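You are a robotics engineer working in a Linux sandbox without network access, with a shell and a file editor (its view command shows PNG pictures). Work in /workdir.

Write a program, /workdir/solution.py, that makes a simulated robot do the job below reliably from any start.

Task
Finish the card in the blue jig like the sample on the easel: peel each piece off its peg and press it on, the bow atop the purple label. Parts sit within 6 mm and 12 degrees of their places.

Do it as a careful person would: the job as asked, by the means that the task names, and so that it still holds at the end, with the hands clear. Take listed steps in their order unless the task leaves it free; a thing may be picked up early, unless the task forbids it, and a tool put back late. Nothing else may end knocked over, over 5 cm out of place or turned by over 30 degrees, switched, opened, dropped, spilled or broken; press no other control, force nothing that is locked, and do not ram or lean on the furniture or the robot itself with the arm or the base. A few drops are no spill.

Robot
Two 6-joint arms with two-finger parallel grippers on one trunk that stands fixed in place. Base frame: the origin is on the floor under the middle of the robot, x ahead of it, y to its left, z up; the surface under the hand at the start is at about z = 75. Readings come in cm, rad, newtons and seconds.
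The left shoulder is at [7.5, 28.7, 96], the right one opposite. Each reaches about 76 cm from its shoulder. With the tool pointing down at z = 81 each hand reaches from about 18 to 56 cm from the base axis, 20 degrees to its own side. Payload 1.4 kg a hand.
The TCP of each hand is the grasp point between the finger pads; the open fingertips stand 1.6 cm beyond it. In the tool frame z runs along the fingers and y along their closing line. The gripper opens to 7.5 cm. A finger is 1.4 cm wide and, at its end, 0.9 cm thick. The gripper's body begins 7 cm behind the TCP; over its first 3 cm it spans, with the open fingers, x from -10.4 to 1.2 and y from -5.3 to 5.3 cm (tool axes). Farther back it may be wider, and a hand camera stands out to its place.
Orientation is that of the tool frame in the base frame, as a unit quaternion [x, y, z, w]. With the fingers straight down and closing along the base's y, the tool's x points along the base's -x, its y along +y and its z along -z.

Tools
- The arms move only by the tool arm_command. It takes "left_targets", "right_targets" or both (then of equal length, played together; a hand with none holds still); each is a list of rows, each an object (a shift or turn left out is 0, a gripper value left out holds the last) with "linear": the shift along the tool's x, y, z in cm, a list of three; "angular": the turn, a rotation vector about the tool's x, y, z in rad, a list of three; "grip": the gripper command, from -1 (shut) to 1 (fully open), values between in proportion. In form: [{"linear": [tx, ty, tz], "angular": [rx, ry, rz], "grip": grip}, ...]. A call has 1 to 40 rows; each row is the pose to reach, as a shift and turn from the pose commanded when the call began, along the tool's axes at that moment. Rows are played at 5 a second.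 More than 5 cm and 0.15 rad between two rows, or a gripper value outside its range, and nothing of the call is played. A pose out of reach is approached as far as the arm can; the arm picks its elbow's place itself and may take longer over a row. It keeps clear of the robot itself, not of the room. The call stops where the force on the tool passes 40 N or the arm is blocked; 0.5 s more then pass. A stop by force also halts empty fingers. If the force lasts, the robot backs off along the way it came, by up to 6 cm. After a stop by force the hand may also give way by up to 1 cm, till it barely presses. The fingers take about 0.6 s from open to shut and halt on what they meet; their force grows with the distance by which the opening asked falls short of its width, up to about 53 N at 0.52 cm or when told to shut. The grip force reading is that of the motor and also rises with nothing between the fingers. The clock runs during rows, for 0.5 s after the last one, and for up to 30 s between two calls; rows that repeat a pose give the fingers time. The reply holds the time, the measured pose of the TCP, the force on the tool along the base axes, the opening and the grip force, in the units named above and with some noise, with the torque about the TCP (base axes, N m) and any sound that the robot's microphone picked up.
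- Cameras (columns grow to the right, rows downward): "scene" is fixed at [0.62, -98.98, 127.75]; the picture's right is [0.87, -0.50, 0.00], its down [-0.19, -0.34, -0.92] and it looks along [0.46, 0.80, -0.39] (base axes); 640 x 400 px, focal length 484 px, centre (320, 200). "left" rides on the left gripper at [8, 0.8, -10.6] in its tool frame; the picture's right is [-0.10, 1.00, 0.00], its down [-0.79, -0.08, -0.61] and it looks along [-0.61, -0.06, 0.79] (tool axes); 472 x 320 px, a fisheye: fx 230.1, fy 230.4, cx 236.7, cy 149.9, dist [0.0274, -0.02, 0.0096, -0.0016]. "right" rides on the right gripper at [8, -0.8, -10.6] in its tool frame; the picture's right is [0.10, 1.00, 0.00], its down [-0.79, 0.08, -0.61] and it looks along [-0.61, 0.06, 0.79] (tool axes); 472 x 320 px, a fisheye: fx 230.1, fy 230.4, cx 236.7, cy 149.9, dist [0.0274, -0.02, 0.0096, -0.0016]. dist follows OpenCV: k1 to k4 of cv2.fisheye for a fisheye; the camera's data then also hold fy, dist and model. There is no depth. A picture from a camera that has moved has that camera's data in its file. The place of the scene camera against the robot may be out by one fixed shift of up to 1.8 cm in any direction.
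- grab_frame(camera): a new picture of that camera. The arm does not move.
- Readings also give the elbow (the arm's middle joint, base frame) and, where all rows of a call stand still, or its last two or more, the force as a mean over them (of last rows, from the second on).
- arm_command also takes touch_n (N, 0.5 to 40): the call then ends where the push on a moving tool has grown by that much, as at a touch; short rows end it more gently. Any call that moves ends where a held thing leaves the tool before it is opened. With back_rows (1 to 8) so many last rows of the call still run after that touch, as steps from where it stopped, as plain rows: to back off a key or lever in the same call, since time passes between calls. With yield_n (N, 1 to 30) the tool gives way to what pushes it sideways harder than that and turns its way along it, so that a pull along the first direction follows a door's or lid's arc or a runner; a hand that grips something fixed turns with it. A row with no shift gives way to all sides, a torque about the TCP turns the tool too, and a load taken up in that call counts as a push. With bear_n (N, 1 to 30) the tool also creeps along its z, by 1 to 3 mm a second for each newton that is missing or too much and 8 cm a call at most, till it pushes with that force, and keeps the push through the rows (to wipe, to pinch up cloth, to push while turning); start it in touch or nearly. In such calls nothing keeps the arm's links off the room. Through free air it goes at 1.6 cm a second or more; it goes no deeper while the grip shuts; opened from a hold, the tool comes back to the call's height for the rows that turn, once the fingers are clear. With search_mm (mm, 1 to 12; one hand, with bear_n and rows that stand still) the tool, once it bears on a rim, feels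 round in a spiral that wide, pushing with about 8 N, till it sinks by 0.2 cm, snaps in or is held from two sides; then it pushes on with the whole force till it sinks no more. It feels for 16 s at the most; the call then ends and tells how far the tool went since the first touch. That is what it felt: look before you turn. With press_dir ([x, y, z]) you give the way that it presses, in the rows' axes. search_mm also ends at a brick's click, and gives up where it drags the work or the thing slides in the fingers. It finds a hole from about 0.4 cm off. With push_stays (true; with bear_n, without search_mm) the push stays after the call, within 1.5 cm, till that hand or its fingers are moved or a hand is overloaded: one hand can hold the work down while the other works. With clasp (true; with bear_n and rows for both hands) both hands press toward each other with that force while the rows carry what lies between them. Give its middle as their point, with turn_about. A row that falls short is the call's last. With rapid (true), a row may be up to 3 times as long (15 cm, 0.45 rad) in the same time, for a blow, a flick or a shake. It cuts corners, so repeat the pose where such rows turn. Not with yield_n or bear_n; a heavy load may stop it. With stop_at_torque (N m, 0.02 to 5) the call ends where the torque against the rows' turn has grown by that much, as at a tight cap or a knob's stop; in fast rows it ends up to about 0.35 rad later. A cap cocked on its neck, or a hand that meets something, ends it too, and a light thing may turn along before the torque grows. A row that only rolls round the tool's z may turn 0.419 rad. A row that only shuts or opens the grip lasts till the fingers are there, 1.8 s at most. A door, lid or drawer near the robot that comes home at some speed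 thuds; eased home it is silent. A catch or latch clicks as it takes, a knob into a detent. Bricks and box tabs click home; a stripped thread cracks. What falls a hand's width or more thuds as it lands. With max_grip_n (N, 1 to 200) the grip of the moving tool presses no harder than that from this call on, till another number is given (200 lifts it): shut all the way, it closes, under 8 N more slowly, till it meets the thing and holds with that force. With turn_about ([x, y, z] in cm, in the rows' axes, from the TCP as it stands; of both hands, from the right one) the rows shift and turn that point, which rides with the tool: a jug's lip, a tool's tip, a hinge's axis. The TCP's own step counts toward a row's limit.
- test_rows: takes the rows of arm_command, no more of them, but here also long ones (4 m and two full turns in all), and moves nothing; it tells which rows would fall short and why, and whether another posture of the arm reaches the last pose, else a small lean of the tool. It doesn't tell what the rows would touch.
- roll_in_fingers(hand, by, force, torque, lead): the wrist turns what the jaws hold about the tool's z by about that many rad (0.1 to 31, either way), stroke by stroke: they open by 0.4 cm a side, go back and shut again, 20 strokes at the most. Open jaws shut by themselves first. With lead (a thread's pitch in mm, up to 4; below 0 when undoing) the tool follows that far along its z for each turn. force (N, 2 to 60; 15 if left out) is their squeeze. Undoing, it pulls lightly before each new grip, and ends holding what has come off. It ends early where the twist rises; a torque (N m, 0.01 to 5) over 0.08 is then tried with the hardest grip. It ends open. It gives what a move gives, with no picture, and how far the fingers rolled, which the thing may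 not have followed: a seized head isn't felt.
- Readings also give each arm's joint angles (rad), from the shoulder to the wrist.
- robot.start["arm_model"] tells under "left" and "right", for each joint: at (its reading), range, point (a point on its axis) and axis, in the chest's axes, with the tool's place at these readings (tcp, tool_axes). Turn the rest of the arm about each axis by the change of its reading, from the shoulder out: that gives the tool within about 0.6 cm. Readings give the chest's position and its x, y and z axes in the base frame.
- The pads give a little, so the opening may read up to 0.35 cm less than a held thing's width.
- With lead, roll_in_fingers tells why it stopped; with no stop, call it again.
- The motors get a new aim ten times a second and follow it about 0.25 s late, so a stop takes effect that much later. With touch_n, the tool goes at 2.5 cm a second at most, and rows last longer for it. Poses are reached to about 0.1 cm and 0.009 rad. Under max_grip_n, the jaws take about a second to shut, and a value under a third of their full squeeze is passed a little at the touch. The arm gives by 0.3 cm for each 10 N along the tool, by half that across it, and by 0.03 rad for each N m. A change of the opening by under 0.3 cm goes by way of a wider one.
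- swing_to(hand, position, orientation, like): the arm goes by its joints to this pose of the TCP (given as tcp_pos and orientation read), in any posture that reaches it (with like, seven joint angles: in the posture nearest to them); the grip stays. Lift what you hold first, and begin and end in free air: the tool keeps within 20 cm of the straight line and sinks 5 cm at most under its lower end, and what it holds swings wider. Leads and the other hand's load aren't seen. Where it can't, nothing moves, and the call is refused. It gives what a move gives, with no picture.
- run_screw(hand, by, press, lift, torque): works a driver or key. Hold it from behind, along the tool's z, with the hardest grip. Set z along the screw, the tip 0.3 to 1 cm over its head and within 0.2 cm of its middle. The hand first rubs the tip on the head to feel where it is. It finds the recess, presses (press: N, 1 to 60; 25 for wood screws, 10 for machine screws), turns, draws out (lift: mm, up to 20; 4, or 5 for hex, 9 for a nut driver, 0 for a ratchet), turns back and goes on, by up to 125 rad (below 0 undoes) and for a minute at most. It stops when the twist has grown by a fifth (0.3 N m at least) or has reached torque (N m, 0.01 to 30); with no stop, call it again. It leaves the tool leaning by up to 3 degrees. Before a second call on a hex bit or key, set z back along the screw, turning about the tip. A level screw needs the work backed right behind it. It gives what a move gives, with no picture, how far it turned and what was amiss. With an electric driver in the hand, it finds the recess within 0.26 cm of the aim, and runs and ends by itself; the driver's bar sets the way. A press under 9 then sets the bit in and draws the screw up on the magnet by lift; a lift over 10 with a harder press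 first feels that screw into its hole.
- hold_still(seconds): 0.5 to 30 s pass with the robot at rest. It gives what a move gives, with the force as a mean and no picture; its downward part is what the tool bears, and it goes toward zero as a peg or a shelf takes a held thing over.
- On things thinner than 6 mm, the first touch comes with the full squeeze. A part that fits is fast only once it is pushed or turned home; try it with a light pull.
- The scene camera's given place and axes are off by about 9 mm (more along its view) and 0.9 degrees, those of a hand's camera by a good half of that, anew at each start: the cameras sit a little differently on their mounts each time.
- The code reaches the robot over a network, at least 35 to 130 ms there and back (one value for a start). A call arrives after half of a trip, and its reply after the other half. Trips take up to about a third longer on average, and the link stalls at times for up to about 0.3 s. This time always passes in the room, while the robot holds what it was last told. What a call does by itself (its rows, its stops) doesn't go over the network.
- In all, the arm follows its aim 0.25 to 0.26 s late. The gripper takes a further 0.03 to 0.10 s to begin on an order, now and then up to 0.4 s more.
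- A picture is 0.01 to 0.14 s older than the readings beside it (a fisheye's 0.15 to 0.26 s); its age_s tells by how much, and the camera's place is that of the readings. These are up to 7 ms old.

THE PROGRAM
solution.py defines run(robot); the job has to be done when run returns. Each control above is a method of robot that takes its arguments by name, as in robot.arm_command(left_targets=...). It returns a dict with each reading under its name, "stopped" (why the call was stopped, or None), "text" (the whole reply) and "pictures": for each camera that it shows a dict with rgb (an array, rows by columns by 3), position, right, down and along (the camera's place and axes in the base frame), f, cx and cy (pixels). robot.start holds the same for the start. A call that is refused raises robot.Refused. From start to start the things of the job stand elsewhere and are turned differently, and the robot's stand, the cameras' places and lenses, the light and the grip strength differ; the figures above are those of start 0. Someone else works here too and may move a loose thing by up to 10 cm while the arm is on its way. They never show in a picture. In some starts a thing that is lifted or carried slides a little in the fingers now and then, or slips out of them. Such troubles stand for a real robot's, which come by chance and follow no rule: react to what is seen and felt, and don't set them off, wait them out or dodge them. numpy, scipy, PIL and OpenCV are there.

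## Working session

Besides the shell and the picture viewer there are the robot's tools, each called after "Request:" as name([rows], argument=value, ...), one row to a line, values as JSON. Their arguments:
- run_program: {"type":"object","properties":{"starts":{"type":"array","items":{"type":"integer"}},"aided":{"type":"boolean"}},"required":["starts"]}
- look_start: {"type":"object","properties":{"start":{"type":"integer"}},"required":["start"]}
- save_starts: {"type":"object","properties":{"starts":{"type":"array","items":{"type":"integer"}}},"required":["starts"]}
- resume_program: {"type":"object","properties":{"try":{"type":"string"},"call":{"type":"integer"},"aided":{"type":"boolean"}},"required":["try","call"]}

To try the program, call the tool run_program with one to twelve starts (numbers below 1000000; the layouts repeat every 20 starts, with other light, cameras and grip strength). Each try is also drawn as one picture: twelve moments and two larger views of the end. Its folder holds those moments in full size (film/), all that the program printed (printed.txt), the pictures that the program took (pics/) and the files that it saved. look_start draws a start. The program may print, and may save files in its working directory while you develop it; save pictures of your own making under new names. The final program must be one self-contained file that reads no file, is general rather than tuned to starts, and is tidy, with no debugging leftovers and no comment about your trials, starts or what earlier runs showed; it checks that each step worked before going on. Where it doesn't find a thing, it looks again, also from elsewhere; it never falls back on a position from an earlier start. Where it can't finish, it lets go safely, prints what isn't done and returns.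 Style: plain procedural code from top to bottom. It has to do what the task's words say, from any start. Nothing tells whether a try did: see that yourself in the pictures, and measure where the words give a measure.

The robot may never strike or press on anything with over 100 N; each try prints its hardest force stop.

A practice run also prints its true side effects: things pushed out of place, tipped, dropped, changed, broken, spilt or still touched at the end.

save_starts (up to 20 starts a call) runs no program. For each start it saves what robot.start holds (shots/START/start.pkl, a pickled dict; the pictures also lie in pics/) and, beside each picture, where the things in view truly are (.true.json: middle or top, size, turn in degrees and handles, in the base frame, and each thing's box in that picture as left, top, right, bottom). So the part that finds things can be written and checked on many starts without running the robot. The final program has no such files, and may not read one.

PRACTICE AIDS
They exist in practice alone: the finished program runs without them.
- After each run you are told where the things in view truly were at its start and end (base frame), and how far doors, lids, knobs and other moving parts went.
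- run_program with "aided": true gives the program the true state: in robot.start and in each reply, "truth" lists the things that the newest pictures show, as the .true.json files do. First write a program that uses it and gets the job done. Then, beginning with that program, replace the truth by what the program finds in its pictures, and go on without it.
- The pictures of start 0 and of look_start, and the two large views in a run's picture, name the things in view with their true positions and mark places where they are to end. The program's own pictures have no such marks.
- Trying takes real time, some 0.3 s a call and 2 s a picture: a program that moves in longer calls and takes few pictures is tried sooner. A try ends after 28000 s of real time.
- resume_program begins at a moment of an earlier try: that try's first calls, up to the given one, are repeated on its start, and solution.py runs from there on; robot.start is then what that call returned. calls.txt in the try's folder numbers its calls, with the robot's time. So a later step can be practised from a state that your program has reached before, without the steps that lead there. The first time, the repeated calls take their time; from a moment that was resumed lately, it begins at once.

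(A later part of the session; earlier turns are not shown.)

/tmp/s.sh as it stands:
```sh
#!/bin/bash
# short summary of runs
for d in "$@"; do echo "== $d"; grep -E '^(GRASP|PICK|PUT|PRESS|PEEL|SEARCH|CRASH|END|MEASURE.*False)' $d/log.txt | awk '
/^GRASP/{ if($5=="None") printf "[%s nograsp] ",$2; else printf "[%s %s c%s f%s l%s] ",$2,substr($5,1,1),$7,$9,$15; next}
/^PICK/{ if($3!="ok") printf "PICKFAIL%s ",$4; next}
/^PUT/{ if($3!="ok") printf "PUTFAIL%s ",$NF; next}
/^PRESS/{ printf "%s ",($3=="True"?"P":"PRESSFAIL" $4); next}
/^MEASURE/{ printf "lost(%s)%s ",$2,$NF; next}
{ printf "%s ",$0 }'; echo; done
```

Request:
run_program(starts=[39,30,35,36,38,25], aided=true)

```text
start 39: the program ran to its end; ended at 2345 s after 1268 calls; force stops 0; side effects: moon card base was pushed out of place; picture: runs/041_start39/film.png
truly, at the start (base frame, cm): moon sticker middle [23.6, 5.7, 76.0], turned 154.0 degrees; round label sticker middle [17.2, -23.2, 75.2], turned -118.0 degrees; pumpkin sticker middle [39.7, -16.6, 75.2], turned -171.0 degrees; bat sticker middle [17.0, -11.9, 75.6], turned -177.0 degrees; banner sticker middle [34.8, -10.7, 75.7], turned -99.0 degrees; ribbon bow middle [35.2, 3.6, 76.0], turned -62.0 degrees; glue stick cap middle [45.0, 9.5, 82.8], turned 90.0 degrees; bare black card middle [26.5, 11.0, 75.7], turned -90.0 degrees; sample easel middle [36.8, 26.8, 82.5], turned -94.0 degrees; glue stick middle [45.0, 9.5, 79.0], turned 90.0 degrees; punch lever middle [52.8, -8.5, 80.4], turned to -0.0 degrees (shut 0.0, open 17.0); circle punch middle [53.0, -8.5, 77.3], turned 90.0 degrees; purple card strip middle [57.0, 0.5, 75.0], turned 93.0 degrees; burnisher middle [63.0, -22.1, 75.2], turned 90.0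 degrees; button dish middle [65.5, -11.0, 76.2], turned 90.0 degrees; tablet middle [56.5, -37.4, 75.8], turned 90.0 degrees
truly, at the end (base frame, cm): moon sticker middle [29.6, 11.0, 76.2], turned 176.0 degrees; round label sticker middle [40.5, 1.8, 75.2], turned -90.0 degrees; pumpkin sticker middle [23.0, 13.7, 76.2], turned -85.0 degrees; bat sticker middle [24.2, 8.3, 76.1], turned -87.0 degrees; banner sticker middle [21.7, 8.4, 75.8], turned -90.0 degrees; ribbon bow middle [31.2, -6.0, 76.0], turned -120.0 degrees; sample easel middle [36.7, 28.1, 82.5], turned -101.0 degrees; bare black card middle [28.6, 15.8, 75.9], turned -73.0 degrees; tablet middle [56.5, -37.4, 75.8], turned 90.0 degrees; tablet power key middle [53.0, -23.7, 75.8], slid to -0.0 (shut 0.0, open 0.2); glue stick cap middle [45.0, 9.5, 82.8], turned 90.0 degrees; glue stick middle [45.0, 9.5, 79.0], turned 90.0 degrees; punch lever middle [52.8, -8.5, 80.4], turned to -0.0 degrees (shut 0.0, open 17.0); press crank middle [71.0, 30.9, 88.2], turned to 0.0 degrees (shut 0.0, open 1440.0); bare acrylic block middle [59.9, -57.1, 75.9], turned 130.0 degrees; circle punch middle [53.0, -8.5, 77.3], turned 90.0 degrees
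truly, parts that move: punch lever turns from 0 (shut) to 17 (open) degrees: -0 at the start, -0 to -0 on the way, -0 at the end; steel roller turns from -10 (shut) to 1100 (open) degrees: 0 at the start, 0 to 0 on the way, 0 at the end; press crank turns from 0 (shut) to 1440 (open) degrees: 0 at the start, 0 to 0 on the way, 0 at the end; tablet power key slides from 0 (shut) to 2 (open) mm: -0 at the start, -0 to -0 on the way, -0 at the end
Not done: bat, label, bow

start 30: the program ran to its end; ended at 783 s after 409 calls; force stops 0; side effects: none; picture: runs/041_start30/film.png
truly, at the start (base frame, cm): moon sticker middle [38.5, 10.4, 76.0], turned -3.0 degrees; round label sticker middle [21.7, 2.6, 75.2], turned -123.0 degrees; pumpkin sticker middle [30.7, -14.1, 75.8], turned -136.0 degrees; bat sticker middle [38.6, -19.7, 75.2], turned -89.0 degrees; banner sticker middle [42.9, -1.3, 75.2], turned -150.0 degrees; ribbon bow middle [40.3, -7.6, 75.8], turned 131.0 degrees; bare black card middle [31.5, 16.0, 75.7], turned -90.0 degrees; glue stick cap middle [50.0, 14.5, 82.8], turned 90.0 degrees; glue stick middle [50.0, 14.5, 79.0], turned 90.0 degrees; sample easel middle [40.5, 32.8, 82.5], turned -109.0 degrees; punch lever middle [57.8, -3.5, 80.4], turned to -0.0 degrees (shut 0.0, open 17.0); circle punch middle [58.0, -3.5, 77.3], turned 90.0 degrees; purple card strip middle [62.0, 5.5, 75.0], turned 93.0 degrees; tablet middle [61.5, -32.4, 75.8], turned 90.0 degrees; burnisher middle [68.0, -17.1, 75.2], turned 90.0 degrees
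truly, at the end (base frame, cm): moon sticker middle [34.7, 15.9, 76.0], turned -3.0 degrees; round label sticker middle [34.2, 15.6, 76.4], turned -90.0 degrees; pumpkin sticker middle [28.3, 18.7, 76.0], turned -90.0 degrees; bat sticker middle [29.5, 14.0, 76.0], turned -90.0 degrees; banner sticker middle [26.6, 14.2, 76.0], turned -91.0 degrees; ribbon bow middle [35.2, 15.3, 77.0], turned -92.0 degrees; sample easel middle [40.5, 32.8, 82.5], turned -109.0 degrees; bare black card middle [31.5, 16.0, 75.7], turned -90.0 degrees; glue stick cap middle [50.0, 14.5, 82.8], turned 90.0 degrees; glue stick middle [50.0, 14.5, 79.0], turned 90.0 degrees; tablet middle [61.5, -32.4, 75.8], turned 90.0 degrees; bare acrylic block middle [64.9, -52.1, 75.9], turned 130.0 degrees
truly, parts that move: punch lever turns from 0 (shut) to 17 (open) degrees: -0 at the start, -0 to -0 on the way, -0 at the end; press crank turns from 0 (shut) to 1440 (open) degrees: 0 at the start, 0 to 0 on the way, 0 at the end; steel roller turns from -10 (shut) to 1100 (open) degrees: 0 at the start, 0 to 0 on the way, 0 at the end; tablet power key slides from 0 (shut) to 2 (open) mm: -0 at the start, -0 to -0 on the way, -0 at the end
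All six pieces are pressed on in their places.

start 35: the program ran to its end; ended at 1084 s after 529 calls; force stops 0; side effects: none; picture: runs/041_start35/film.png
truly, at the start (base frame, cm): moon sticker middle [58.7, -14.1, 75.2], turned 18.0 degrees; round label sticker middle [58.9, -6.5, 75.2], turned 114.0 degrees; pumpkin sticker middle [47.8, -19.9, 75.2], turned 90.0 degrees; bat sticker middle [37.8, 7.2, 75.2], turned 0.0 degrees; banner sticker middle [37.1, -17.3, 75.5], turned -114.0 degrees; ribbon bow middle [36.9, -6.2, 75.4], turned 131.0 degrees; bare black card middle [46.5, 16.0, 75.7], turned -90.0 degrees; sample easel middle [51.8, 32.2, 82.5], turned -83.0 degrees; glue stick cap middle [65.0, 14.5, 82.8], turned 90.0 degrees; glue stick middle [65.0, 14.5, 79.0], turned 90.0 degrees
truly, at the end (base frame, cm): moon sticker middle [49.8, 15.8, 76.0], turned -134.0 degrees; round label sticker middle [49.7, 15.5, 76.4], turned -89.0 degrees; pumpkin sticker middle [43.4, 18.8, 76.0], turned -90.0 degrees; bat sticker middle [44.4, 13.9, 76.0], turned -91.0 degrees; banner sticker middle [41.8, 13.9, 76.0], turned -90.0 degrees; ribbon bow middle [50.2, 15.4, 77.0], turned -89.0 degrees; sample easel middle [51.8, 32.2, 82.5], turned -83.0 degrees; bare black card middle [46.5, 16.0, 75.7], turned -90.0 degrees; glue stick cap middle [65.0, 14.5, 82.8], turned 90.0 degrees
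truly, parts that move: punch lever turns from 0 (shut) to 17 (open) degrees: -0 at the start, -0 to -0 on the way, -0 at the end; press crank turns from 0 (shut) to 1440 (open) degrees: 0 at the start, 0 to 0 on the way, 0 at the end; steel roller turns from -10 (shut) to 1100 (open) degrees: 0 at the start, 0 to 0 on the way, 0 at the end; tablet power key slides from 0 (shut) to 2 (open) mm: -0 at the start, -0 to -0 on the way, -0 at the end
All six pieces are pressed on in their places.

start 36: the program ran to its end; ended at 1479 s after 767 calls; force stops 0; side effects: none; picture: runs/041_start36/film.png
truly, at the start (base frame, cm): moon sticker middle [60.3, -7.5, 75.2], turned 83.0 degrees; round label sticker middle [42.5, 4.8, 75.8], turned -137.0 degrees; pumpkin sticker middle [53.1, 11.3, 76.0], turned -9.0 degrees; bat sticker middle [38.3, -19.8, 75.2], turned -6.0 degrees; banner sticker middle [53.8, -16.1, 75.8], turned -167.0 degrees; ribbon bow middle [35.6, -6.7, 75.4], turned 70.0 degrees; bare black card middle [46.5, 16.0, 75.7], turned -90.0 degrees; sample easel middle [44.7, 35.7, 82.5], turned -105.0 degrees; glue stick cap middle [65.0, 14.5, 82.8], turned 90.0 degrees; glue stick middle [65.0, 14.5, 79.0], turned 90.0 degrees
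truly, at the end (base frame, cm): moon sticker middle [49.9, 15.8, 76.0], turned -105.0 degrees; round label sticker middle [49.4, 15.5, 76.4], turned -88.0 degrees; pumpkin sticker middle [43.3, 18.7, 76.0], turned -90.0 degrees; bat sticker middle [44.6, 13.9, 76.0], turned -89.0 degrees; banner sticker middle [41.7, 13.9, 76.0], turned -89.0 degrees; ribbon bow middle [50.3, 15.4, 77.0], turned 88.0 degrees; sample easel middle [44.7, 35.7, 82.5], turned -105.0 degrees; bare black card middle [46.5, 16.0, 75.7], turned -90.0 degrees; glue stick cap middle [65.0, 14.5, 82.8], turned 90.0 degrees
truly, parts that move: punch lever turns from 0 (shut) to 17 (open) degrees: -0 at the start, -0 to -0 on the way, -0 at the end; press crank turns from 0 (shut) to 1440 (open) degrees: 0 at the start, 0 to 0 on the way, 0 at the end; tablet power key slides from 0 (shut) to 2 (open) mm: -0 at the start, -0 to -0 on the way, -0 at the end; steel roller turns from -10 (shut) to 1100 (open) degrees: 0 at the start, 0 to 0 on the way, 0 at the end
All six pieces are pressed on in their places.

start 38: the program ran to its end; ended at 1110 s after 545 calls; force stops 0; side effects: none; picture: runs/041_start38/film.png
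truly, at the start (base frame, cm): moon sticker middle [48.4, -14.2, 75.2], turned 10.0 degrees; round label sticker middle [28.2, -17.4, 75.6], turned -51.0 degrees; pumpkin sticker middle [30.6, 10.3, 76.0], turned 29.0 degrees; bat sticker middle [46.9, 4.8, 75.2], turned -85.0 degrees; banner sticker middle [37.3, -19.4, 75.2], turned 0.0 degrees; ribbon bow middle [26.0, -7.9, 75.4], turned 134.0 degrees; bare black card middle [36.5, 16.0, 75.7], turned -90.0 degrees; glue stick cap middle [55.0, 14.5, 82.8], turned 90.0 degrees; glue stick middle [55.0, 14.5, 79.0], turned 90.0 degrees; sample easel middle [38.8, 32.8, 82.5], turned -91.0 degrees; punch lever middle [62.8, -3.5, 80.4], turned to -0.0 degrees (shut 0.0, open 17.0); circle punch middle [63.0, -3.5, 77.3], turned 90.0 degrees; purple card strip middle [67.0, 5.5, 75.0], turned 93.0 degrees
truly, at the end (base frame, cm): moon sticker middle [39.8, 15.8, 76.0], turned 100.0 degrees; round label sticker middle [39.4, 15.5, 76.4], turned -89.0 degrees; pumpkin sticker middle [33.3, 18.8, 76.0], turned -90.0 degrees; bat sticker middle [34.4, 14.0, 76.0], turned -90.0 degrees; banner sticker middle [31.5, 14.0, 76.0], turned -90.0 degrees; ribbon bow middle [40.0, 15.6, 77.0], turned -92.0 degrees; sample easel middle [38.8, 32.8, 82.5], turned -91.0 degrees; bare black card middle [36.5, 16.0, 75.7], turned -90.0 degrees; glue stick cap middle [55.0, 14.5, 82.8], turned 90.0 degrees; glue stick middle [55.0, 14.5, 79.0], turned 90.0 degrees; tablet middle [66.5, -32.4, 75.8], turned 90.0 degrees
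truly, parts that move: punch lever turns from 0 (shut) to 17 (open) degrees: -0 at the start, -0 to -0 on the way, -0 at the end; press crank turns from 0 (shut) to 1440 (open) degrees: 0 at the start, 0 to 0 on the way, 0 at the end; tablet power key slides from 0 (shut) to 2 (open) mm: -0 at the start, -0 to -0 on the way, -0 at the end; steel roller turns from -10 (shut) to 1100 (open) degrees: 0 at the start, 0 to 0 on the way, 0 at the end
All six pieces are pressed on in their places.

start 25: the program ran to its end; ended at 886 s after 457 calls; force stops 0; side effects: none; picture: runs/041_start25/film.png
truly, at the start (base frame, cm): moon sticker middle [52.3, -9.3, 75.5], turned 25.0 degrees; round label sticker middle [42.3, -13.5, 75.8], turned -176.0 degrees; pumpkin sticker middle [54.7, -23.3, 75.2], turned 123.0 degrees; bat sticker middle [32.0, -21.6, 75.5], turned -97.0 degrees; banner sticker middle [41.8, 1.5, 76.0], turned -34.0 degrees; ribbon bow middle [44.3, -26.2, 76.0], turned 74.0 degrees; bare black card middle [41.5, 6.0, 75.7], turned -90.0 degrees; sample easel middle [51.3, 23.9, 82.5], turned -124.0 degrees; glue stick cap middle [60.0, 4.5, 82.8], turned 90.0 degrees; glue stick middle [60.0, 4.5, 79.0], turned 90.0 degrees; punch lever middle [67.8, -13.5, 80.4], turned to -0.0 degrees (shut 0.0, open 17.0); circle punch middle [68.0, -13.5, 77.3], turned 90.0 degrees
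truly, at the end (base frame, cm): moon sticker middle [44.8, 5.8, 76.0], turned 19.0 degrees; round label sticker middle [44.4, 5.3, 76.4], turned -90.0 degrees; pumpkin sticker middle [38.3, 8.6, 76.0], turned -89.0 degrees; bat sticker middle [39.5, 4.1, 76.0], turned -89.0 degrees; banner sticker middle [36.5, 3.8, 76.0], turned -91.0 degrees; ribbon bow middle [45.2, 5.3, 77.0], turned -88.0 degrees; sample easel middle [51.3, 23.9, 82.5], turned -124.0 degrees; bare black card middle [41.5, 6.0, 75.7], turned -90.0 degrees; tablet power key middle [68.0, -28.7, 75.8], slid to -0.0 (shut 0.0, open 0.2)
truly, parts that move: punch lever turns from 0 (shut) to 17 (open) degrees: -0 at the start, -0 to -0 on the way, -0 at the end; press crank turns from 0 (shut) to 1440 (open) degrees: 0 at the start, 0 to 0 on the way, 0 at the end; steel roller turns from -10 (shut) to 1100 (open) degrees: 0 at the start, 0 to 0 on the way, 0 at the end; tablet power key slides from 0 (shut) to 2 (open) mm: -0 at the start, -0 to -0 on the way, -0 at the end
All six pieces are pressed on in their places.
```

```bash
cd /workdir; /tmp/s.sh runs/041_*; grep -nE '^(MEASURE|GRASP|PICK|PUT|PRESS|PEEL|SEARCH|CHECK)|found|rim' runs/041_start39/log.txt | cut -c1-170 | head -120
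```

```text
== runs/041_start25
SEARCH ['bat', 'banner', 'pumpkin', 'moon', 'label', 'bow'] [banner l c0.8 f1 l0] P [bat r c4.9 f1 l19] P [pumpkin r c3.5 f1 l9] PUTFAIL#165 [pumpkin r c6.6 f1 l19] P [moon r c2.5 f1 l9] P [label r c1.9 f1 l0] P [bow r c6.0 f0 l0] [bow l c1.3 f1 l10] P P P P END calls 457 t 886.2 real 790 
== runs/041_start30
SEARCH ['bat', 'banner', 'pumpkin', 'moon', 'label', 'bow'] [bat r c3.7 f1 l10] P [banner l c3.1 f1 l0] P [pumpkin l c4.2 f1 l0] P [moon l c0.5 f1 l0] P [label l c0.7 f1 l0] P [bow r c4.8 f0 l0] [bow l c0.2 f1 l0] P P P P END calls 409 t 783.1 real 741 
== runs/041_start35
SEARCH ['bat', 'banner', 'pumpkin', 'moon', 'label', 'bow'] [bat l c2.6 f1 l0] P [banner r c9.4 f0 l19] [banner l c0.8 f1 l0] P [pumpkin r c7.7 f0 l0] [pumpkin l c2.3 f1 l0] P [moon r c9.5 f0 l19] [moon l c1.3 f1 l0] P [label r c11.3 f0 l27] [label l c0.9 f1 l0] P [bow l c4.8 f1 l9] P P P P END calls 529 t 1084.3 real 991 
== runs/041_start36
SEARCH ['bat', 'banner', 'pumpkin', 'moon', 'label', 'bow'] lost(bat)#32 [bat r c5.7 f0 l0] [bat l c0.8 f1 l0] P [banner r c6.8 f0 l0] [banner l c1.0 f1 l0] P [pumpkin l c2.8 f1 l0] P [moon r c12.1 f0 l29] [moon l c1.2 f1 l0] P [label l c0.7 f1 l0] P [bow r c5.0 f0 l0] [bow l c0.7 f1 l0] [bow l c10.6 f0 l9] PEEL True [bow l c1.2 f1 l0] P SEARCH ['label'] [bow l c12.3 f0 l0] PEEL True [label l c0.6 f1 l0] PEEL True P [bow l c0.7 f1 l0] P P P P END calls 767 t 1478.8 real 1334 
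== runs/041_start38
SEARCH ['bat', 'banner', 'pumpkin', 'moon', 'label', 'bow'] [bat l c2.2 f1 l10] lost(bat)#61 SEARCH ['bat'] [pumpkin l c1.4 f1 l0] lost(bat)#139 SEARCH ['bat', 'label'] P [banner r c5.6 f1 l9] P P [moon r c5.1 f0 l0] [moon l c0.6 f1 l0] P [label r c5.9 f0 l0] [label l c0.5 f1 l0] P [bow l c3.7 f1 l19] P P P P END calls 545 t 1110.2 real 1007 
== runs/041_start39
SEARCH ['bat', 'banner', 'pumpkin', 'moon', 'label', 'bow'] [moon l c0.5 f1 l0] P [bat l c12.0 f0 l-11] [bat r c1.1 f1 l0] P [banner r c7.4 f0 l0] [banner l c0.6 f1 l0] P [pumpkin r c4.1 f1 l0] P [label r c13.7 f0 l-11] [label l c0.5 f1 l0] P [bow l c6.3 f0 l0] [bow l c1.0 f1 l0] P P P P [bow l c11.0 f0 l0] PEEL True [label nograsp] [label l c9.7 f0 l0] PEEL True [moon l c0.5 f1 l0] PEEL True P [label l c0.5 f1 l0] P [bow l c0.2 f1 l0] P [bat l c3.6 f1 l0] PICKFAIL#808 [bat l c4.6 f1 l7] PEEL True P [bow l c12.7 f0 l0] PEEL True [label nograsp] [label l c12.6 f0 l0] PEEL True [moon l c0.5 f1 l0] PEEL True P [label l c0.5 f1 l0] P [bow l c0.1 f1 l0] P [bow l c15.6 f0 l3] PEEL True [label l c15.0 f0 l0] PEEL True [moon l c0.5 f1 l0] PEEL True P END calls 1268 t 2345.1 real 2136 
12:SEARCH ['bat', 'banner', 'pumpkin', 'moon', 'label', 'bow']
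26:  found bat (22.91 -9.52 0.74 y-88 t11) true(22.9 -9.5 0.6 y-87 t9)
27:  found banner (21.66 8.33 1.06 y-8 t17) true(21.7 8.3 0.7 y-9 t25)
28:  found pumpkin (27.60 13.22 0.40 y-81 t0) true(27.6 13.2 0.2 y-81 t0)
29:  found moon (5.24 -2.93 1.20 y0 t0) true(5.3 -2.9 1.0 y-116 t1)
30:  found label (34.13 -9.28 0.40 y-26 t0) true(34.2 -9.3 0.2 y-28 t0)
31:  found bow (7.23 8.60 0.89 y23 t23) true(7.4 8.7 1.0 y28 t31)
38:MEASURE moon try 1 True (5.23 -2.90 1.20 y0 t0) true(5.3 -2.9 1.0 y-116 t1) miss 7.92 0 #32
39:GRASP moon ready True left cost 0.5 final 1 fall 0.00 w 5.9/7.2 lean 0 (5.23 -2.90 0.84 y-150 t0)
59:PICK moon ok #48
77:PUT moon ok (0.10 3.27 1.33 y20 t0) #61
85:MEASURE moon try 2 True (0.17 3.25 1.20 y0 t0) true(4.2 0.5 1.2 y-96 t0) miss 0.06 0 #69
96:PRESS moon True #79
103:MEASURE bat try 1 True (22.90 -9.54 0.74 y-88 t10) true(26.8 -12.2 0.6 y-87 t9) miss 22.22 88 #86
104:GRASP bat ready True left cost 12.0 final 0 fall 0.35 w 2.8/4.1 lean -11 (22.90 -9.34 0.31 y-87 t12)
124:PICK bat ok #102
143:PUT bat ok (8.85 14.15 0.48 y150 t0) #116
152:MEASURE bat try 2 True (8.60 13.96 0.40 y149 t0) true(12.8 11.3 0.2 y148 t0) miss 17.18 149 #124
153:GRASP bat ready True right cost 1.1 final 1 fall 0.00 w 4.8/6.1 lean 0 (8.65 14.05 0.04 y59 t0)
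176:PICK bat ok #143
190:PUT bat ok (2.14 -1.89 1.21 y0 t0) #152
199:MEASURE bat try 3 True (1.92 -1.83 1.20 y0 t0) true(6.0 -4.6 1.2 y0 t1) miss 0.14 0 #160
212:PRESS bat True #172
217:MEASURE banner try 1 True (21.71 8.32 0.90 y-9 t28) true(25.8 5.6 0.7 y-9 t25) miss 23.67 29 #178
218:GRASP banner ready True right cost 7.4 final 0 fall 0.39 w 5.1/6.4 lean 0 (21.70 8.13 0.52 y-105 t7)
239:PICK banner ok #195
253:PUT banner ok (9.01 13.06 0.43 y-30 t0) #204
263:MEASURE banner try 2 True (8.97 13.09 0.40 y-31 t0) true(13.1 10.4 0.2 y-31 t0) miss 19.23 31 #213
264:GRASP banner ready True left cost 0.6 final 1 fall 0.00 w 5.0/6.3 lean 0 (8.97 13.09 0.04 y-121 t0)
288:PICK banner ok #233
302:PUT banner ok (2.02 -4.84 1.29 y0 t0) #242
311:MEASURE banner try 3 True (2.42 -4.84 1.20 y0 t0) true(6.6 -7.5 0.8 y0 t0) miss 0.38 0 #250
323:PRESS banner True #261
330:MEASURE pumpkin try 1 True (27.60 13.21 0.40 y-81 t0) true(31.7 10.5 0.2 y-81 t0) miss 34.41 81 #268
331:GRASP pumpkin ready True right cost 4.1 final 1 fall 0.40 w 3.8/5.1 lean 0 (26.22 12.99 0.04 y-171 t0)
352:PICK pumpkin ok #285
366:PUT pumpkin ok (-2.63 -3.22 1.30 y0 t0) #294
374:MEASURE pumpkin try 2 True (-2.60 -3.21 1.20 y1 t0) true(1.6 -5.9 1.2 y1 t0) miss 0.08 1 #302
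386:PRESS pumpkin True #313
393:MEASURE label try 1 True (34.14 -9.32 0.40 y-28 t0) true(38.4 -12.0 0.2 y-28 t0) miss 35.76 28 #319
394:GRASP label ready True right cost 13.7 final 0 fall 0.00 w 3.6/4.9 lean -11 (34.13 -8.78 0.19 y-88 t12)
414:PICK label ok #335
428:PUT label ok (17.97 4.97 1.06 y-30 t0) #344
437:MEASURE label try 2 True (17.97 5.03 1.00 y-30 t0) true(22.2 2.4 0.8 y-30 t0) miss 17.55 30 #352
438:GRASP label ready True left cost 0.5 final 1 fall 0.00 w 3.6/4.9 lean 0 (17.97 5.03 0.64 y-165 t0)
462:PICK label ok #372
479:PUT label ok (0.55 2.84 1.70 y-0 t0) #384
488:MEASURE label try 3 True (0.52 3.05 1.60 y-0 t0) true(4.9 0.2 1.6 y-1 t0) miss 0.16 0 #392
499:PRESS label True #402
504:MEASURE bow try 1 True (7.28 8.62 0.92 y27 t30) true(11.8 5.8 1.0 y28 t31) miss 8.30 39 #408
505:GRASP bow ready False left cost 6.3 final 0 fall 0.19 w 0.8/2.1 lean 0 (7.02 8.84 0.94 y-155 t4)
524:PICK bow ok #423
542:PUT bow ok (16.65 0.82 0.96 y30 t0) #436
551:MEASURE bow try 2 True (18.09 1.54 0.88 y33 t0) true(22.5 -1.4 1.0 y34 t0) miss 17.70 33 #444
552:GRASP bow ready True left cost 1.0 final 1 fall 0.00 w 3.5/4.8 lean 0 (17.93 1.80 0.65 y-50 t0)
570:PICK bow ok #458
584:PUT bow ok (0.43 3.80 1.99 y-0 t0) #467
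592:MEASURE bow try 3 True (0.44 3.89 1.88 y-2 t0) true(5.0 1.0 2.2 y-2 t0) miss 0.14 2 #475
604:PRESS bow True #486
609:CHECK bat True (1.55 -1.82 1.20 y-1 t0) true(6.0 -4.7 1.2 y-1 t0)
610:CHECK banner True (2.35 -4.73 1.20 y-0 t0) true(7.0 -7.7 0.8 y0 t0)
611:CHECK pumpkin True (-3.00 -3.05 1.20 y-1 t0) true(1.5 -5.9 1.2 y-1 t0)
612:CHECK moon True (-0.36 3.20 1.20 y0 t0) true(4.1 0.3 1.2 y-98 t0)
613:CHECK label True (0.46 2.95 1.60 y-4 t0) true(4.9 0.1 1.6 y-1 t0)
614:CHECK bow True (0.48 3.91 1.88 y-1 t0) true(4.9 1.0 2.2 y-2 t0)
626:PRESS bat True #503
639:PRESS banner True #515
650:PRESS pumpkin True #525
655:CHECK bat True (1.52 -1.81 1.20 y-1 t0) true(5.9 -4.7 1.2 y-1 t0)
656:CHECK banner True (2.36 -4.72 1.20 y-0 t0) true(7.0 -7.7 0.8 y0 t0)
657:CHECK pumpkin True (-3.02 -3.03 1.20 y-0 t0) true(1.4 -5.9 1.2 y-1 t0)
658:CHECK moon False (-0.37 3.21 1.20 y0 t0) true(4.1 0.3 1.2 y-98 t0)
659:CHECK label False (0.45 2.97 1.60 y-0 t0) true(4.9 0.1 1.6 y-1 t0)
660:CHECK bow False (0.45 3.92 1.88 y-2 t0) true(4.9 1.0 2.2 y-2 t0)
666:MEASURE bow try 4 True (0.49 3.94 1.88 y-4 t0) true(4.9 1.0 2.2 y-2 t0) miss 0.13 4 #537
667:GRASP bow ready False left cost 11.0 final 0 fall 0.00 w 0.8/2.1 lean 0 (0.51 4.24 1.95 y176 t0)
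682:  rim 0
688:  rim 1
689:PEEL True
694:PICK bow ok #559
712:PUT bow ok (13.04 0.99 0.88 y-30 t0) #572
720:MEASURE label try 4 True (0.28 3.42 1.91 y-4 t0) true(5.0 -0.1 1.6 y-3 t0) miss 0.67 4 #580
721:GRASP label ready False None
727:MEASURE label try 5 True (0.26 3.43 2.03 y-4 t0) true(5.0 -0.1 1.6 y-3 t0) miss 0.74 4 #586
728:GRASP label ready False left cost 9.7 final 0 fall 0.00 w 3.6/4.9 lean 0 (0.26 3.43 1.67 y-139 t0)
747:  rim 0
753:  rim 0
754:PEEL True
759:PICK label ok #612
773:PUT label ok (11.02 11.01 0.39 y0 t0) #621
781:MEASURE moon try 3 True (-0.78 3.68 1.20 y-0 t0) true(4.1 -0.2 1.2 y-106 t0) miss 1.06 0 #629
782:GRASP moon ready True left cost 0.5 final 1 fall 0.00 w 5.9/7.2 lean 0 (-0.78 3.68 0.84 y-120 t0)
802:  rim 0
808:  rim 0
809:PEEL True
814:PICK moon ok #656
829:PUT moon ok (0.22 3.19 1.28 y-0 t0) #666
837:MEASURE moon try 4 True (0.15 3.17 1.20 y-0 t0) true(5.1 -0.6 1.2 y-106 t0) miss 0.02 0 #674
848:PRESS moon True #684
855:MEASURE label try 6 True (11.44 11.15 0.40 y0 t0) true(16.6 7.4 0.2 y-1 t0) miss 13.71 0 #690
856:GRASP label ready True left cost 0.5 final 1 fall 0.00 w 3.6/4.9 lean 0 (11.44 11.15 0.04 y-135 t0)
879:PICK label ok #709
893:PUT label ok (0.53 2.84 1.70 y0 t0) #718
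902:MEASURE label try 7 True (0.42 3.14 1.60 y-0 t0) true(5.7 -0.8 1.6 y0 t0) miss 0.28 0 #726
913:PRESS label True #736
920:MEASURE bow try 5 True (13.08 1.06 0.88 y-29 t0) true(18.5 -2.9 1.0 y-29 t0) miss 12.87 29 #742
921:GRASP bow ready True left cost 0.2 final 1 fall 0.00 w 3.4/4.7 lean 0 (13.23 1.32 0.65 y-119 t0)
938:PICK bow ok #755
953:PUT bow ok (0.62 3.70 2.03 y0 t0) #765
961:MEASURE bow try 6 True (0.33 3.84 1.88 y0 t0) true(6.0 -0.2 2.2 y0 t0) miss 0.23 0 #773
972:PRESS bow True #783
977:CHECK bat False (1.49 -1.52 1.20 y7 t0) true(5.3 -5.4 1.2 y-9 t0)
978:CHECK banner True (2.42 -4.78 1.20 y1 t0) true(8.2 -8.7 0.8 y0 t0)
979:CHECK pumpkin True (-2.37 -3.23 1.20 y8 t0) true(0.6 -6.0 1.2 y-9 t0)
980:CHECK moon False (-0.65 3.39 1.20 y-0 t0) true(5.1 -0.6 1.2 y-106 t0)
981:CHECK label False (-0.09 3.08 1.60 y-0 t0) true(5.7 -0.8 1.6 y0 t0)
982:CHECK bow False (0.27 3.92 1.88 y-1 t0) true(6.0 -0.1 2.2 y0 t0)
988:MEASURE bat try 4 True (-0.44 -1.46 1.59 y-9 t7) true(5.3 -5.4 1.2 y-9 t0) miss 2.54 11 #795
989:GRASP bat ready True left cost 3.6 final 1 fall 0.50 w 4.8/5.5 lean 0 (-0.46 -1.61 1.24 y-99 t0)
1005:PICK bat FAILED #808
```

```bash
cd /workdir; grep -nE 'bow' runs/041_start36/log.txt | cut -c1-190 | head -80
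```

```text
12:SEARCH ['bat', 'banner', 'pumpkin', 'moon', 'label', 'bow']
20:   fit bow (22.68 -10.95 0.28 y158 t0) [0.88] [0.96]
30:  found bow (22.68 -10.95 0.28 y158 t0) true(22.7 -10.9 0.4 y160 t0)
487:   fit bow (22.68 -10.97 0.41 y159 t7) [0.88] [0.94]
488:   fit bow (22.67 -10.96 0.28 y159 t0) [0.88] [0.94]
491:MEASURE bow try 1 True (22.67 -10.98 0.28 y160 t0) true(22.7 -10.9 0.4 y160 t0) miss 26.66 160 #395
492:GRASP bow ready True right cost 5.0 final 0 fall 0.00 w 3.4/4.7 lean 0 (22.57 -11.27 0.05 y-110 t0)
497:   fit bow (22.69 -10.99 0.28 y159 t0) [0.91] [0.91]
500:   fit bow (22.70 -10.96 0.28 y160 t0) [0.91] [0.91]
509:   fit bow (22.80 -10.90 2.33 y159 t0) [0.77] [0.88]
511:PICK bow ok #410
515:   fit bow (17.18 -5.02 2.74 y-90 t0) [0.76] [0.88]
519:   fit bow (17.02 -5.05 2.04 y-90 t0) [0.76] [0.88]
525:PUT bow ok (17.01 -4.83 0.99 y-90 t1) #419
530:   fit bow (17.03 -5.07 1.07 y-90 t12) [1.] [0.96]
531:   fit bow (16.97 -5.10 0.88 y-90 t0) [1.] [0.95]
534:MEASURE bow try 2 True (16.96 -5.10 0.88 y-89 t0) true(17.0 -5.1 1.0 y-90 t0) miss 18.70 89 #427
535:GRASP bow ready True left cost 0.7 final 1 fall 0.00 w 3.4/4.7 lean 0 (17.26 -5.10 0.65 y-179 t0)
540:   fit bow (17.06 -5.09 0.88 y-90 t0) [1.] [0.94]
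543:   fit bow (17.07 -5.11 0.88 y-90 t0) [1.] [0.93]
555:   fit bow (17.10 -5.03 3.09 y-89 t1) [0.77] [0.93]
557:PICK bow ok #445
561:   fit bow (0.71 4.00 4.00 y-1 t1) [0.77] [0.85]
565:   fit bow (0.59 3.73 2.98 y2 t0) [0.77] [0.85]
574:PUT bow ok (0.51 3.84 1.81 y0 t0) #457
581:MEASURE bow try 3 True (-0.59 7.17 1.47 y-131 t14) true(-0.5 7.1 1.3 y52 t158) miss 3.56 130 #465
582:GRASP bow ready False left cost 10.6 final 0 fall 0.01 w 1.0/2.3 lean 9 (-0.22 7.13 1.50 y-121 t13)
586:   fit bow (-0.64 7.11 1.48 y-131 t14) [1.] [0.84]
589:   fit bow (-0.66 7.10 1.48 y-131 t14) [0.91] [0.82]
610:   fit bow (-0.62 7.08 3.67 y-124 t14) [0.62] [0.92]
612:PICK bow ok #490
616:   fit bow (17.02 -4.88 3.18 y-120 t0) [0.61] [0.93]
620:   fit bow (16.93 -5.07 1.99 y-120 t0) [0.64] [0.93]
628:PUT bow ok (17.03 -4.81 1.22 y-120 t0) #501
633:   fit bow (17.31 -4.88 0.88 y-119 t0) [1.] [0.93]
636:MEASURE bow try 4 True (17.27 -4.85 0.88 y-119 t0) true(17.3 -4.9 1.0 y61 t180) miss 18.85 119 #509
637:GRASP bow ready True left cost 1.2 final 1 fall 0.00 w 3.5/4.8 lean 0 (17.52 -5.01 0.65 y158 t0)
641:   fit bow (17.35 -4.91 0.88 y-118 t0) [1.] [0.93]
644:   fit bow (17.40 -4.93 0.88 y-118 t0) [1.] [0.92]
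654:   fit bow (17.48 -4.89 2.62 y-118 t0) [0.8] [0.9]
656:PICK bow ok #524
660:   fit bow (0.42 3.84 3.88 y1 t0) [0.8] [0.84]
664:   fit bow (0.46 3.99 3.29 y1 t0) [0.8] [0.81]
670:PUT bow ok (0.58 3.89 1.94 y-0 t0) #533
675:   fit bow (0.73 3.53 2.15 y-4 t13) [1.] [0.89]
676:   fit bow (0.72 3.60 1.88 y-1 t0) [1.] [0.89]
679:MEASURE bow try 5 True (0.57 3.62 1.88 y-2 t0) true(0.6 3.8 1.9 y179 t150) miss 0.21 2 #541
694:PRESS bow True #555
704:CHECK bow False (0.62 3.54 1.88 y1 t0) true(0.7 3.7 1.6 y-179 t180)
710:  found bow (0.62 3.54 1.88 y1 t0) true(0.7 3.7 1.6 y-179 t180)
715:MEASURE bow try 6 True (0.63 3.65 1.62 y1 t14) true(0.7 3.7 1.6 y-179 t180) miss 0.32 14 #570
716:GRASP bow ready False left cost 12.3 final 0 fall 0.22 w 3.4/4.7 lean 0 (0.62 3.87 1.31 y-89 t0)
720:   fit bow (0.65 3.69 1.61 y1 t14) [1.] [0.92]
723:   fit bow (0.64 3.73 1.60 y1 t14) [1.] [0.92]
743:   fit bow (0.44 3.91 3.87 y1 t14) [0.75] [0.89]
745:PICK bow ok #594
749:   fit bow (16.97 -5.21 3.05 y59 t1) [0.76] [0.92]
753:   fit bow (16.98 -5.10 2.05 y59 t1) [0.75] [0.92]
760:PUT bow ok (17.06 -4.98 0.97 y60 t0) #604
842:   fit bow (16.88 -4.99 1.04 y62 t10) [1.] [0.95]
843:   fit bow (16.91 -5.01 0.88 y62 t0) [1.] [0.95]
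847:MEASURE bow try 7 True (16.86 -4.98 0.88 y62 t0) true(16.9 -5.0 1.0 y-118 t180) miss 18.56 62 #678
848:GRASP bow ready True left cost 0.7 final 1 fall 0.00 w 3.4/4.7 lean 0 (16.60 -4.84 0.65 y-28 t0)
852:   fit bow (16.81 -4.95 0.88 y62 t0) [1.] [0.92]
855:   fit bow (16.79 -4.94 0.88 y62 t0) [1.] [0.91]
864:   fit bow (16.75 -4.95 2.85 y62 t0) [0.79] [0.89]
866:PICK bow ok #692
870:   fit bow (0.56 3.85 4.17 y-1 t0) [0.78] [0.84]
874:   fit bow (0.54 3.71 2.85 y3 t1) [0.79] [0.86]
880:PUT bow ok (0.65 3.82 1.96 y-0 t0) #701
885:   fit bow (0.36 3.85 2.09 y-2 t13) [1.] [0.92]
886:   fit bow (0.41 3.88 1.88 y-2 t0) [1.] [0.91]
889:MEASURE bow try 8 True (0.37 3.87 1.88 y-3 t0) true(0.4 3.8 2.0 y178 t180) miss 0.19 3 #709
903:PRESS bow True #722
913:CHECK bow True (0.61 3.78 1.88 y-3 t0) true(0.6 3.8 2.0 y178 t180)
958:CHECK bow True (0.61 3.77 1.88 y-2 t0) true(0.6 3.8 2.0 y178 t180)
```

```bash
cd /workdir; sed -n 32,100p runs/041_start39/log.txt | cut -c1-200; cat /tmp/v.py
```

```text
    #27 r n15 [-1.84 28.72  1.36] -> (3.89 1.02 5.34 y-90 t10) F [-1 -1  0] gap 7.5 0.0  
   look #29 r agree 304/178 (4.23 1.20 4.92 y-90 t10) rest [-0.29  0.1   0.03  0.09 -0.18 -0.21]
   fit moon (5.26 -2.91 1.28 y-0 t2) [1.] [0.99]
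   fit moon (5.24 -2.91 1.20 y-0 t0) [1.] [0.99]
    #30 r n19 [ 4.94  0.55 -1.73] -> (3.45 -3.04 6.82 y-30 t20) F [ 2  4 -1] gap 7.5 0.1  
   look #32 r agree 250/139 (4.13 -2.90 6.45 y-30 t19) rest [-0.83  0.49  0.02  0.07 -0.19 -0.17]
MEASURE moon try 1 True (5.23 -2.90 1.20 y0 t0) true(5.3 -2.9 1.0 y-116 t1) miss 7.92 0 #32
GRASP moon ready True left cost 0.5 final 1 fall 0.00 w 5.9/7.2 lean 0 (5.23 -2.90 0.84 y-150 t0)
    #33 r n23 [ 28.59 -31.22 -27.04] -> (49.34 5.29 22.41 y-90 t0) F [-3  1 -2] gap 7.5 0.0  
    #34 l n19 [  7.77 -31.58  18.02] -> (5.19 -3.15 3.93 y-150 t0) F [-2  3  1] gap 7.54 0.0  
    #35 l n2 [] max_g=200 -> (5.19 -3.15 3.93 y-150 t0) F [0 0 0] gap 7.2 0.0  
   look #37 l agree 201/105 (4.87 -2.92 3.66 y-150 t1) rest [ 0.49 -0.07  0.02  0.12  0.16 -0.25]
   fit moon (5.26 -2.93 1.20 y0 t0) [1.] [0.96]
    #38 l n4 [-0.35 -0.23  1.32] -> (5.13 -2.81 2.34 y-150 t0) F [ 0 -1  1] gap 7.2 0.0  
   look #40 l agree 191/100 (5.18 -2.89 2.41 y-150 t0) rest [ 0.5  -0.05 -0.06  0.03  0.08 -0.16]
   fit moon (5.29 -2.92 1.20 y0 t0) [1.] [0.96]
    #41 l n3 [-0.09 -0.09  0.77] -> (5.31 -2.97 1.65 y-150 t0) F [1 1 1] gap 7.2 0.0  
  hover (5.29 -2.92 0.84 y-150 t0) (5.29 -2.92 1.20 y0 t0) true(5.3 -2.9 1.0 y-116 t1)
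    #42 l n6 [-0.02  0.03  0.92] -> (5.29 -2.95 0.76 y-150 t0) F [1 0 5] gap 7.19 0.0  
  touch -0.08
    #43 l n2 [ 0.    0.   -0.15] -> (5.31 -2.98 0.76 y-150 t0) F [0 0 3] gap 7.2 0.1  
    #44 l n2 [ 0.   0.  -0.1] -> (5.34 -2.85 0.85 y-150 t0) F [-1  0  0] gap 7.2 0.0  
    #45 l n2 [] max_g=7.5 -> (5.34 -2.85 0.85 y-150 t0) F [0 0 0] gap 5.75 7.7  
    #46 l n7 [ 0.04  0.04 -2.2 ] -> (5.23 -2.99 2.97 y-150 t0) F [ 0  0 -1] gap 5.75 7.5  
   look #48 l agree 126/106 (5.25 -2.83 2.94 y-150 t0) rest [ 0.44  0.18  0.04  0.11  0.1  -0.19]
   fit moon (5.28 -2.83 3.29 y0 t1) [0.81] [0.91]
  held (0.08 -0.04 -0.35 y-150 t0) -> (-0.02 -0.02 -0.35 y-150 t1) gap 5.75 at (5.28 -2.83 3.29 y0 t1) true(5.2 -2.9 3.2 y-116 t1)
PICK moon ok #48
  put to (0.16 3.19 1.20 y20 t0) fall 0.03
    #49 l n7 [1.38 7.71 0.28] -> (-0.14 3.12 2.93 y-130 t1) F [1 0 0] gap 5.75 7.3  
   look #51 l agree 218/160 (-0.05 3.11 3.07 y-129 t1) rest [ 0.19  0.07  0.23  0.08  0.06 -0.01]
   fit moon (-0.06 3.14 3.43 y20 t1) [0.81] [0.85]
  held (-0.02 -0.02 -0.35 y-150 t1) -> (-0.01 0.03 -0.35 y-150 t2) gap 5.75 at (-0.06 3.14 3.43 y20 t1) true(3.9 0.4 3.3 y-96 t0)
    #52 l n4 [-0.24 -0.17  1.19] -> (0.19 3.23 1.99 y-130 t2) F [-2  2  1] gap 5.75 7.3  
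   look #54 l agree 205/151 (0.18 3.25 1.95 y-130 t2) rest [ 0.22  0.2   0.21  0.04  0.11 -0.07]
   fit moon (0.17 3.28 2.30 y20 t0) [0.82] [0.9]
  held (-0.01 0.03 -0.35 y-150 t2) -> (-0.00 0.03 -0.35 y-150 t2) gap 5.75 at (0.17 3.28 2.30 y20 t0) true(4.1 0.6 2.2 y-96 t1)
    #55 l n3 [ 0.05 -0.06  0.53] -> (0.14 3.01 1.44 y-130 t2) F [0 0 2] gap 5.75 7.5  
    #56 l n2 [-0.13  0.07  0.06] -> (0.33 3.23 1.27 y-130 t2) F [-2  2  1] gap 5.75 7.4  
    #57 l n2 [ 0.16  0.08 -0.1 ] -> (0.10 3.09 1.24 y-130 t2) F [ 2 -2 -1] gap 5.75 7.0  
    #58 l n2 [-0.09 -0.01 -0.14] -> (0.22 3.24 1.40 y-130 t2) F [ 0 -1 -2] gap 5.75 6.9  
    #59 l n4 [ 0.07 -0.03  0.51] -> (0.10 3.21 0.95 y-130 t2) F [-3  2  4] gap 5.75 7.4  
  touch -0.04
    #60 l n2 [ 0.01  0.   -0.12] -> (0.11 3.23 0.98 y-130 t2) F [-1  1  1] gap 5.75 7.1  
    #61 l n2 [] max_g=200 -> (0.11 3.24 1.00 y-130 t2) F [0 0 0] gap 6.53 0.0  
PUT moon ok (0.10 3.27 1.33 y20 t0) #61
    #62 l n7 [ 0.14  0.08 -3.2 ] -> (0.06 3.17 4.21 y-130 t2) F [ 1  0 -1] gap 6.53 0.1  
    #63 l n2 [] max_g=200 -> (0.10 3.23 4.26 y-130 t2) F [ 1 -1 -1] gap 7.52 0.0  
    #64 l n8 [-3.91 -0.95 -1.72] -> (3.37 5.30 5.78 y-135 t10) F [-3  3  1] gap 7.52 0.1  
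   look #66 l agree 254/167 (3.40 5.48 5.63 y-135 t9) rest [ 0.11 -0.17  0.35  0.13  0.07 -0.19]
   fit moon (0.21 3.21 1.20 y-0 t0) [1.] [0.99]
    #67 l n16 [ 3.3   1.18 -0.41] -> (0.12 4.55 6.97 y-60 t20) F [ 3 -2 -1] gap 7.52 0.1  
   look #69 l agree 149/115 (0.04 4.51 7.06 y-60 t20) rest [-0.22  0.15  0.03 -0.01  0.08  0.06]
MEASURE moon try 2 True (0.17 3.25 1.20 y0 t0) true(4.2 0.5 1.2 y-96 t0) miss 0.06 0 #69
    #70 l n17 [1.69 0.63 2.75] -> (0.22 3.38 3.82 y-135 t0) F [-3  2  1] gap 7.52 0.0  
   look #72 l agree 239/170 (0.19 3.38 3.77 y-135 t0) rest [ 0.26  0.05  0.09 -0.    0.04 -0.05]
    #73 l n2 [] max_g=10 -> (0.12 3.29 3.70 y-135 t0) F [1 0 0] gap 0.03 0.0  
    #74 l n4 [-0.02 -0.1   1.5 ] -> (0.16 3.15 2.30 y-135 t0) F [ 0 -1  1] gap 0.03 0.0  
    #75 l n2 [-0.08  0.05  0.51] -> (0.19 3.25 1.70 y-135 t0) F [ 0 -1 -2] gap 0.03 0.1  
    #76 l n5 [0.  0.  0.6] -> (0.18 3.27 1.27 y-135 t0) F [-1  0  5] gap 0.02 0.0  
  touch 0.07
    #77 l n20 [] bear_=13 -> (0.11 3.25 1.17 y-135 t0) F [-2  0 15] gap 0.02 0.1  
    #78 l n7 [ 0.05  0.06 -3.21] -> (0.27 3.37 3.75 y-135 t0) F [ 0  0 -2] gap 0.03 0.1  
    #79 l n2 [] max_g=200 -> (0.26 3.37 3.75 y-135 t0) F [ 0  0 -2] gap 7.47 0.1  
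PRESS moon True #79
    #80 l n16 [-10.29 -20.54   0.06] -> (22.17 -4.38 3.53 y-75 t30) F [1 0 0] gap 7.47 0.1  
   look #82 l agree 230/121 (22.06 -4.21 3.10 y-75 t30) rest [ 0.06 -0.03  0.01  0.11  0.08 -0.33]
   fit bat (22.89 -9.50 0.78 y-89 t15) [0.99] [0.9]
    #83 l n25 [ -9.54  45.29 -25.94] -> (-26.69 5.18 22.45 y-90 t0) F [-4 -1 -2] gap 7.47 0.1  
import pickle,sys,cv2,numpy as np
out=[]
for a in sys.argv[1:]:
    r,ns=a.split(':'); D=pickle.load(open(f'/workdir/runs/{r}/views.pkl','rb'))
    for n in ns.split(','):
        v=min(D['views'],key=lambda v:abs(v['n']-int(n))); im=v['rgb'][...,::-1].copy(); cv2.putText(im,str(v['n']),(5,20),0,0.6,(0,0,255),2); out.append(im)
while len(out)%3: out.append(0*out[0])
cv2.imwrite('/tmp/v.png',np.vstack([np.hstack(out[i:i+3]) for i in range(0,len(out),3)]))
```

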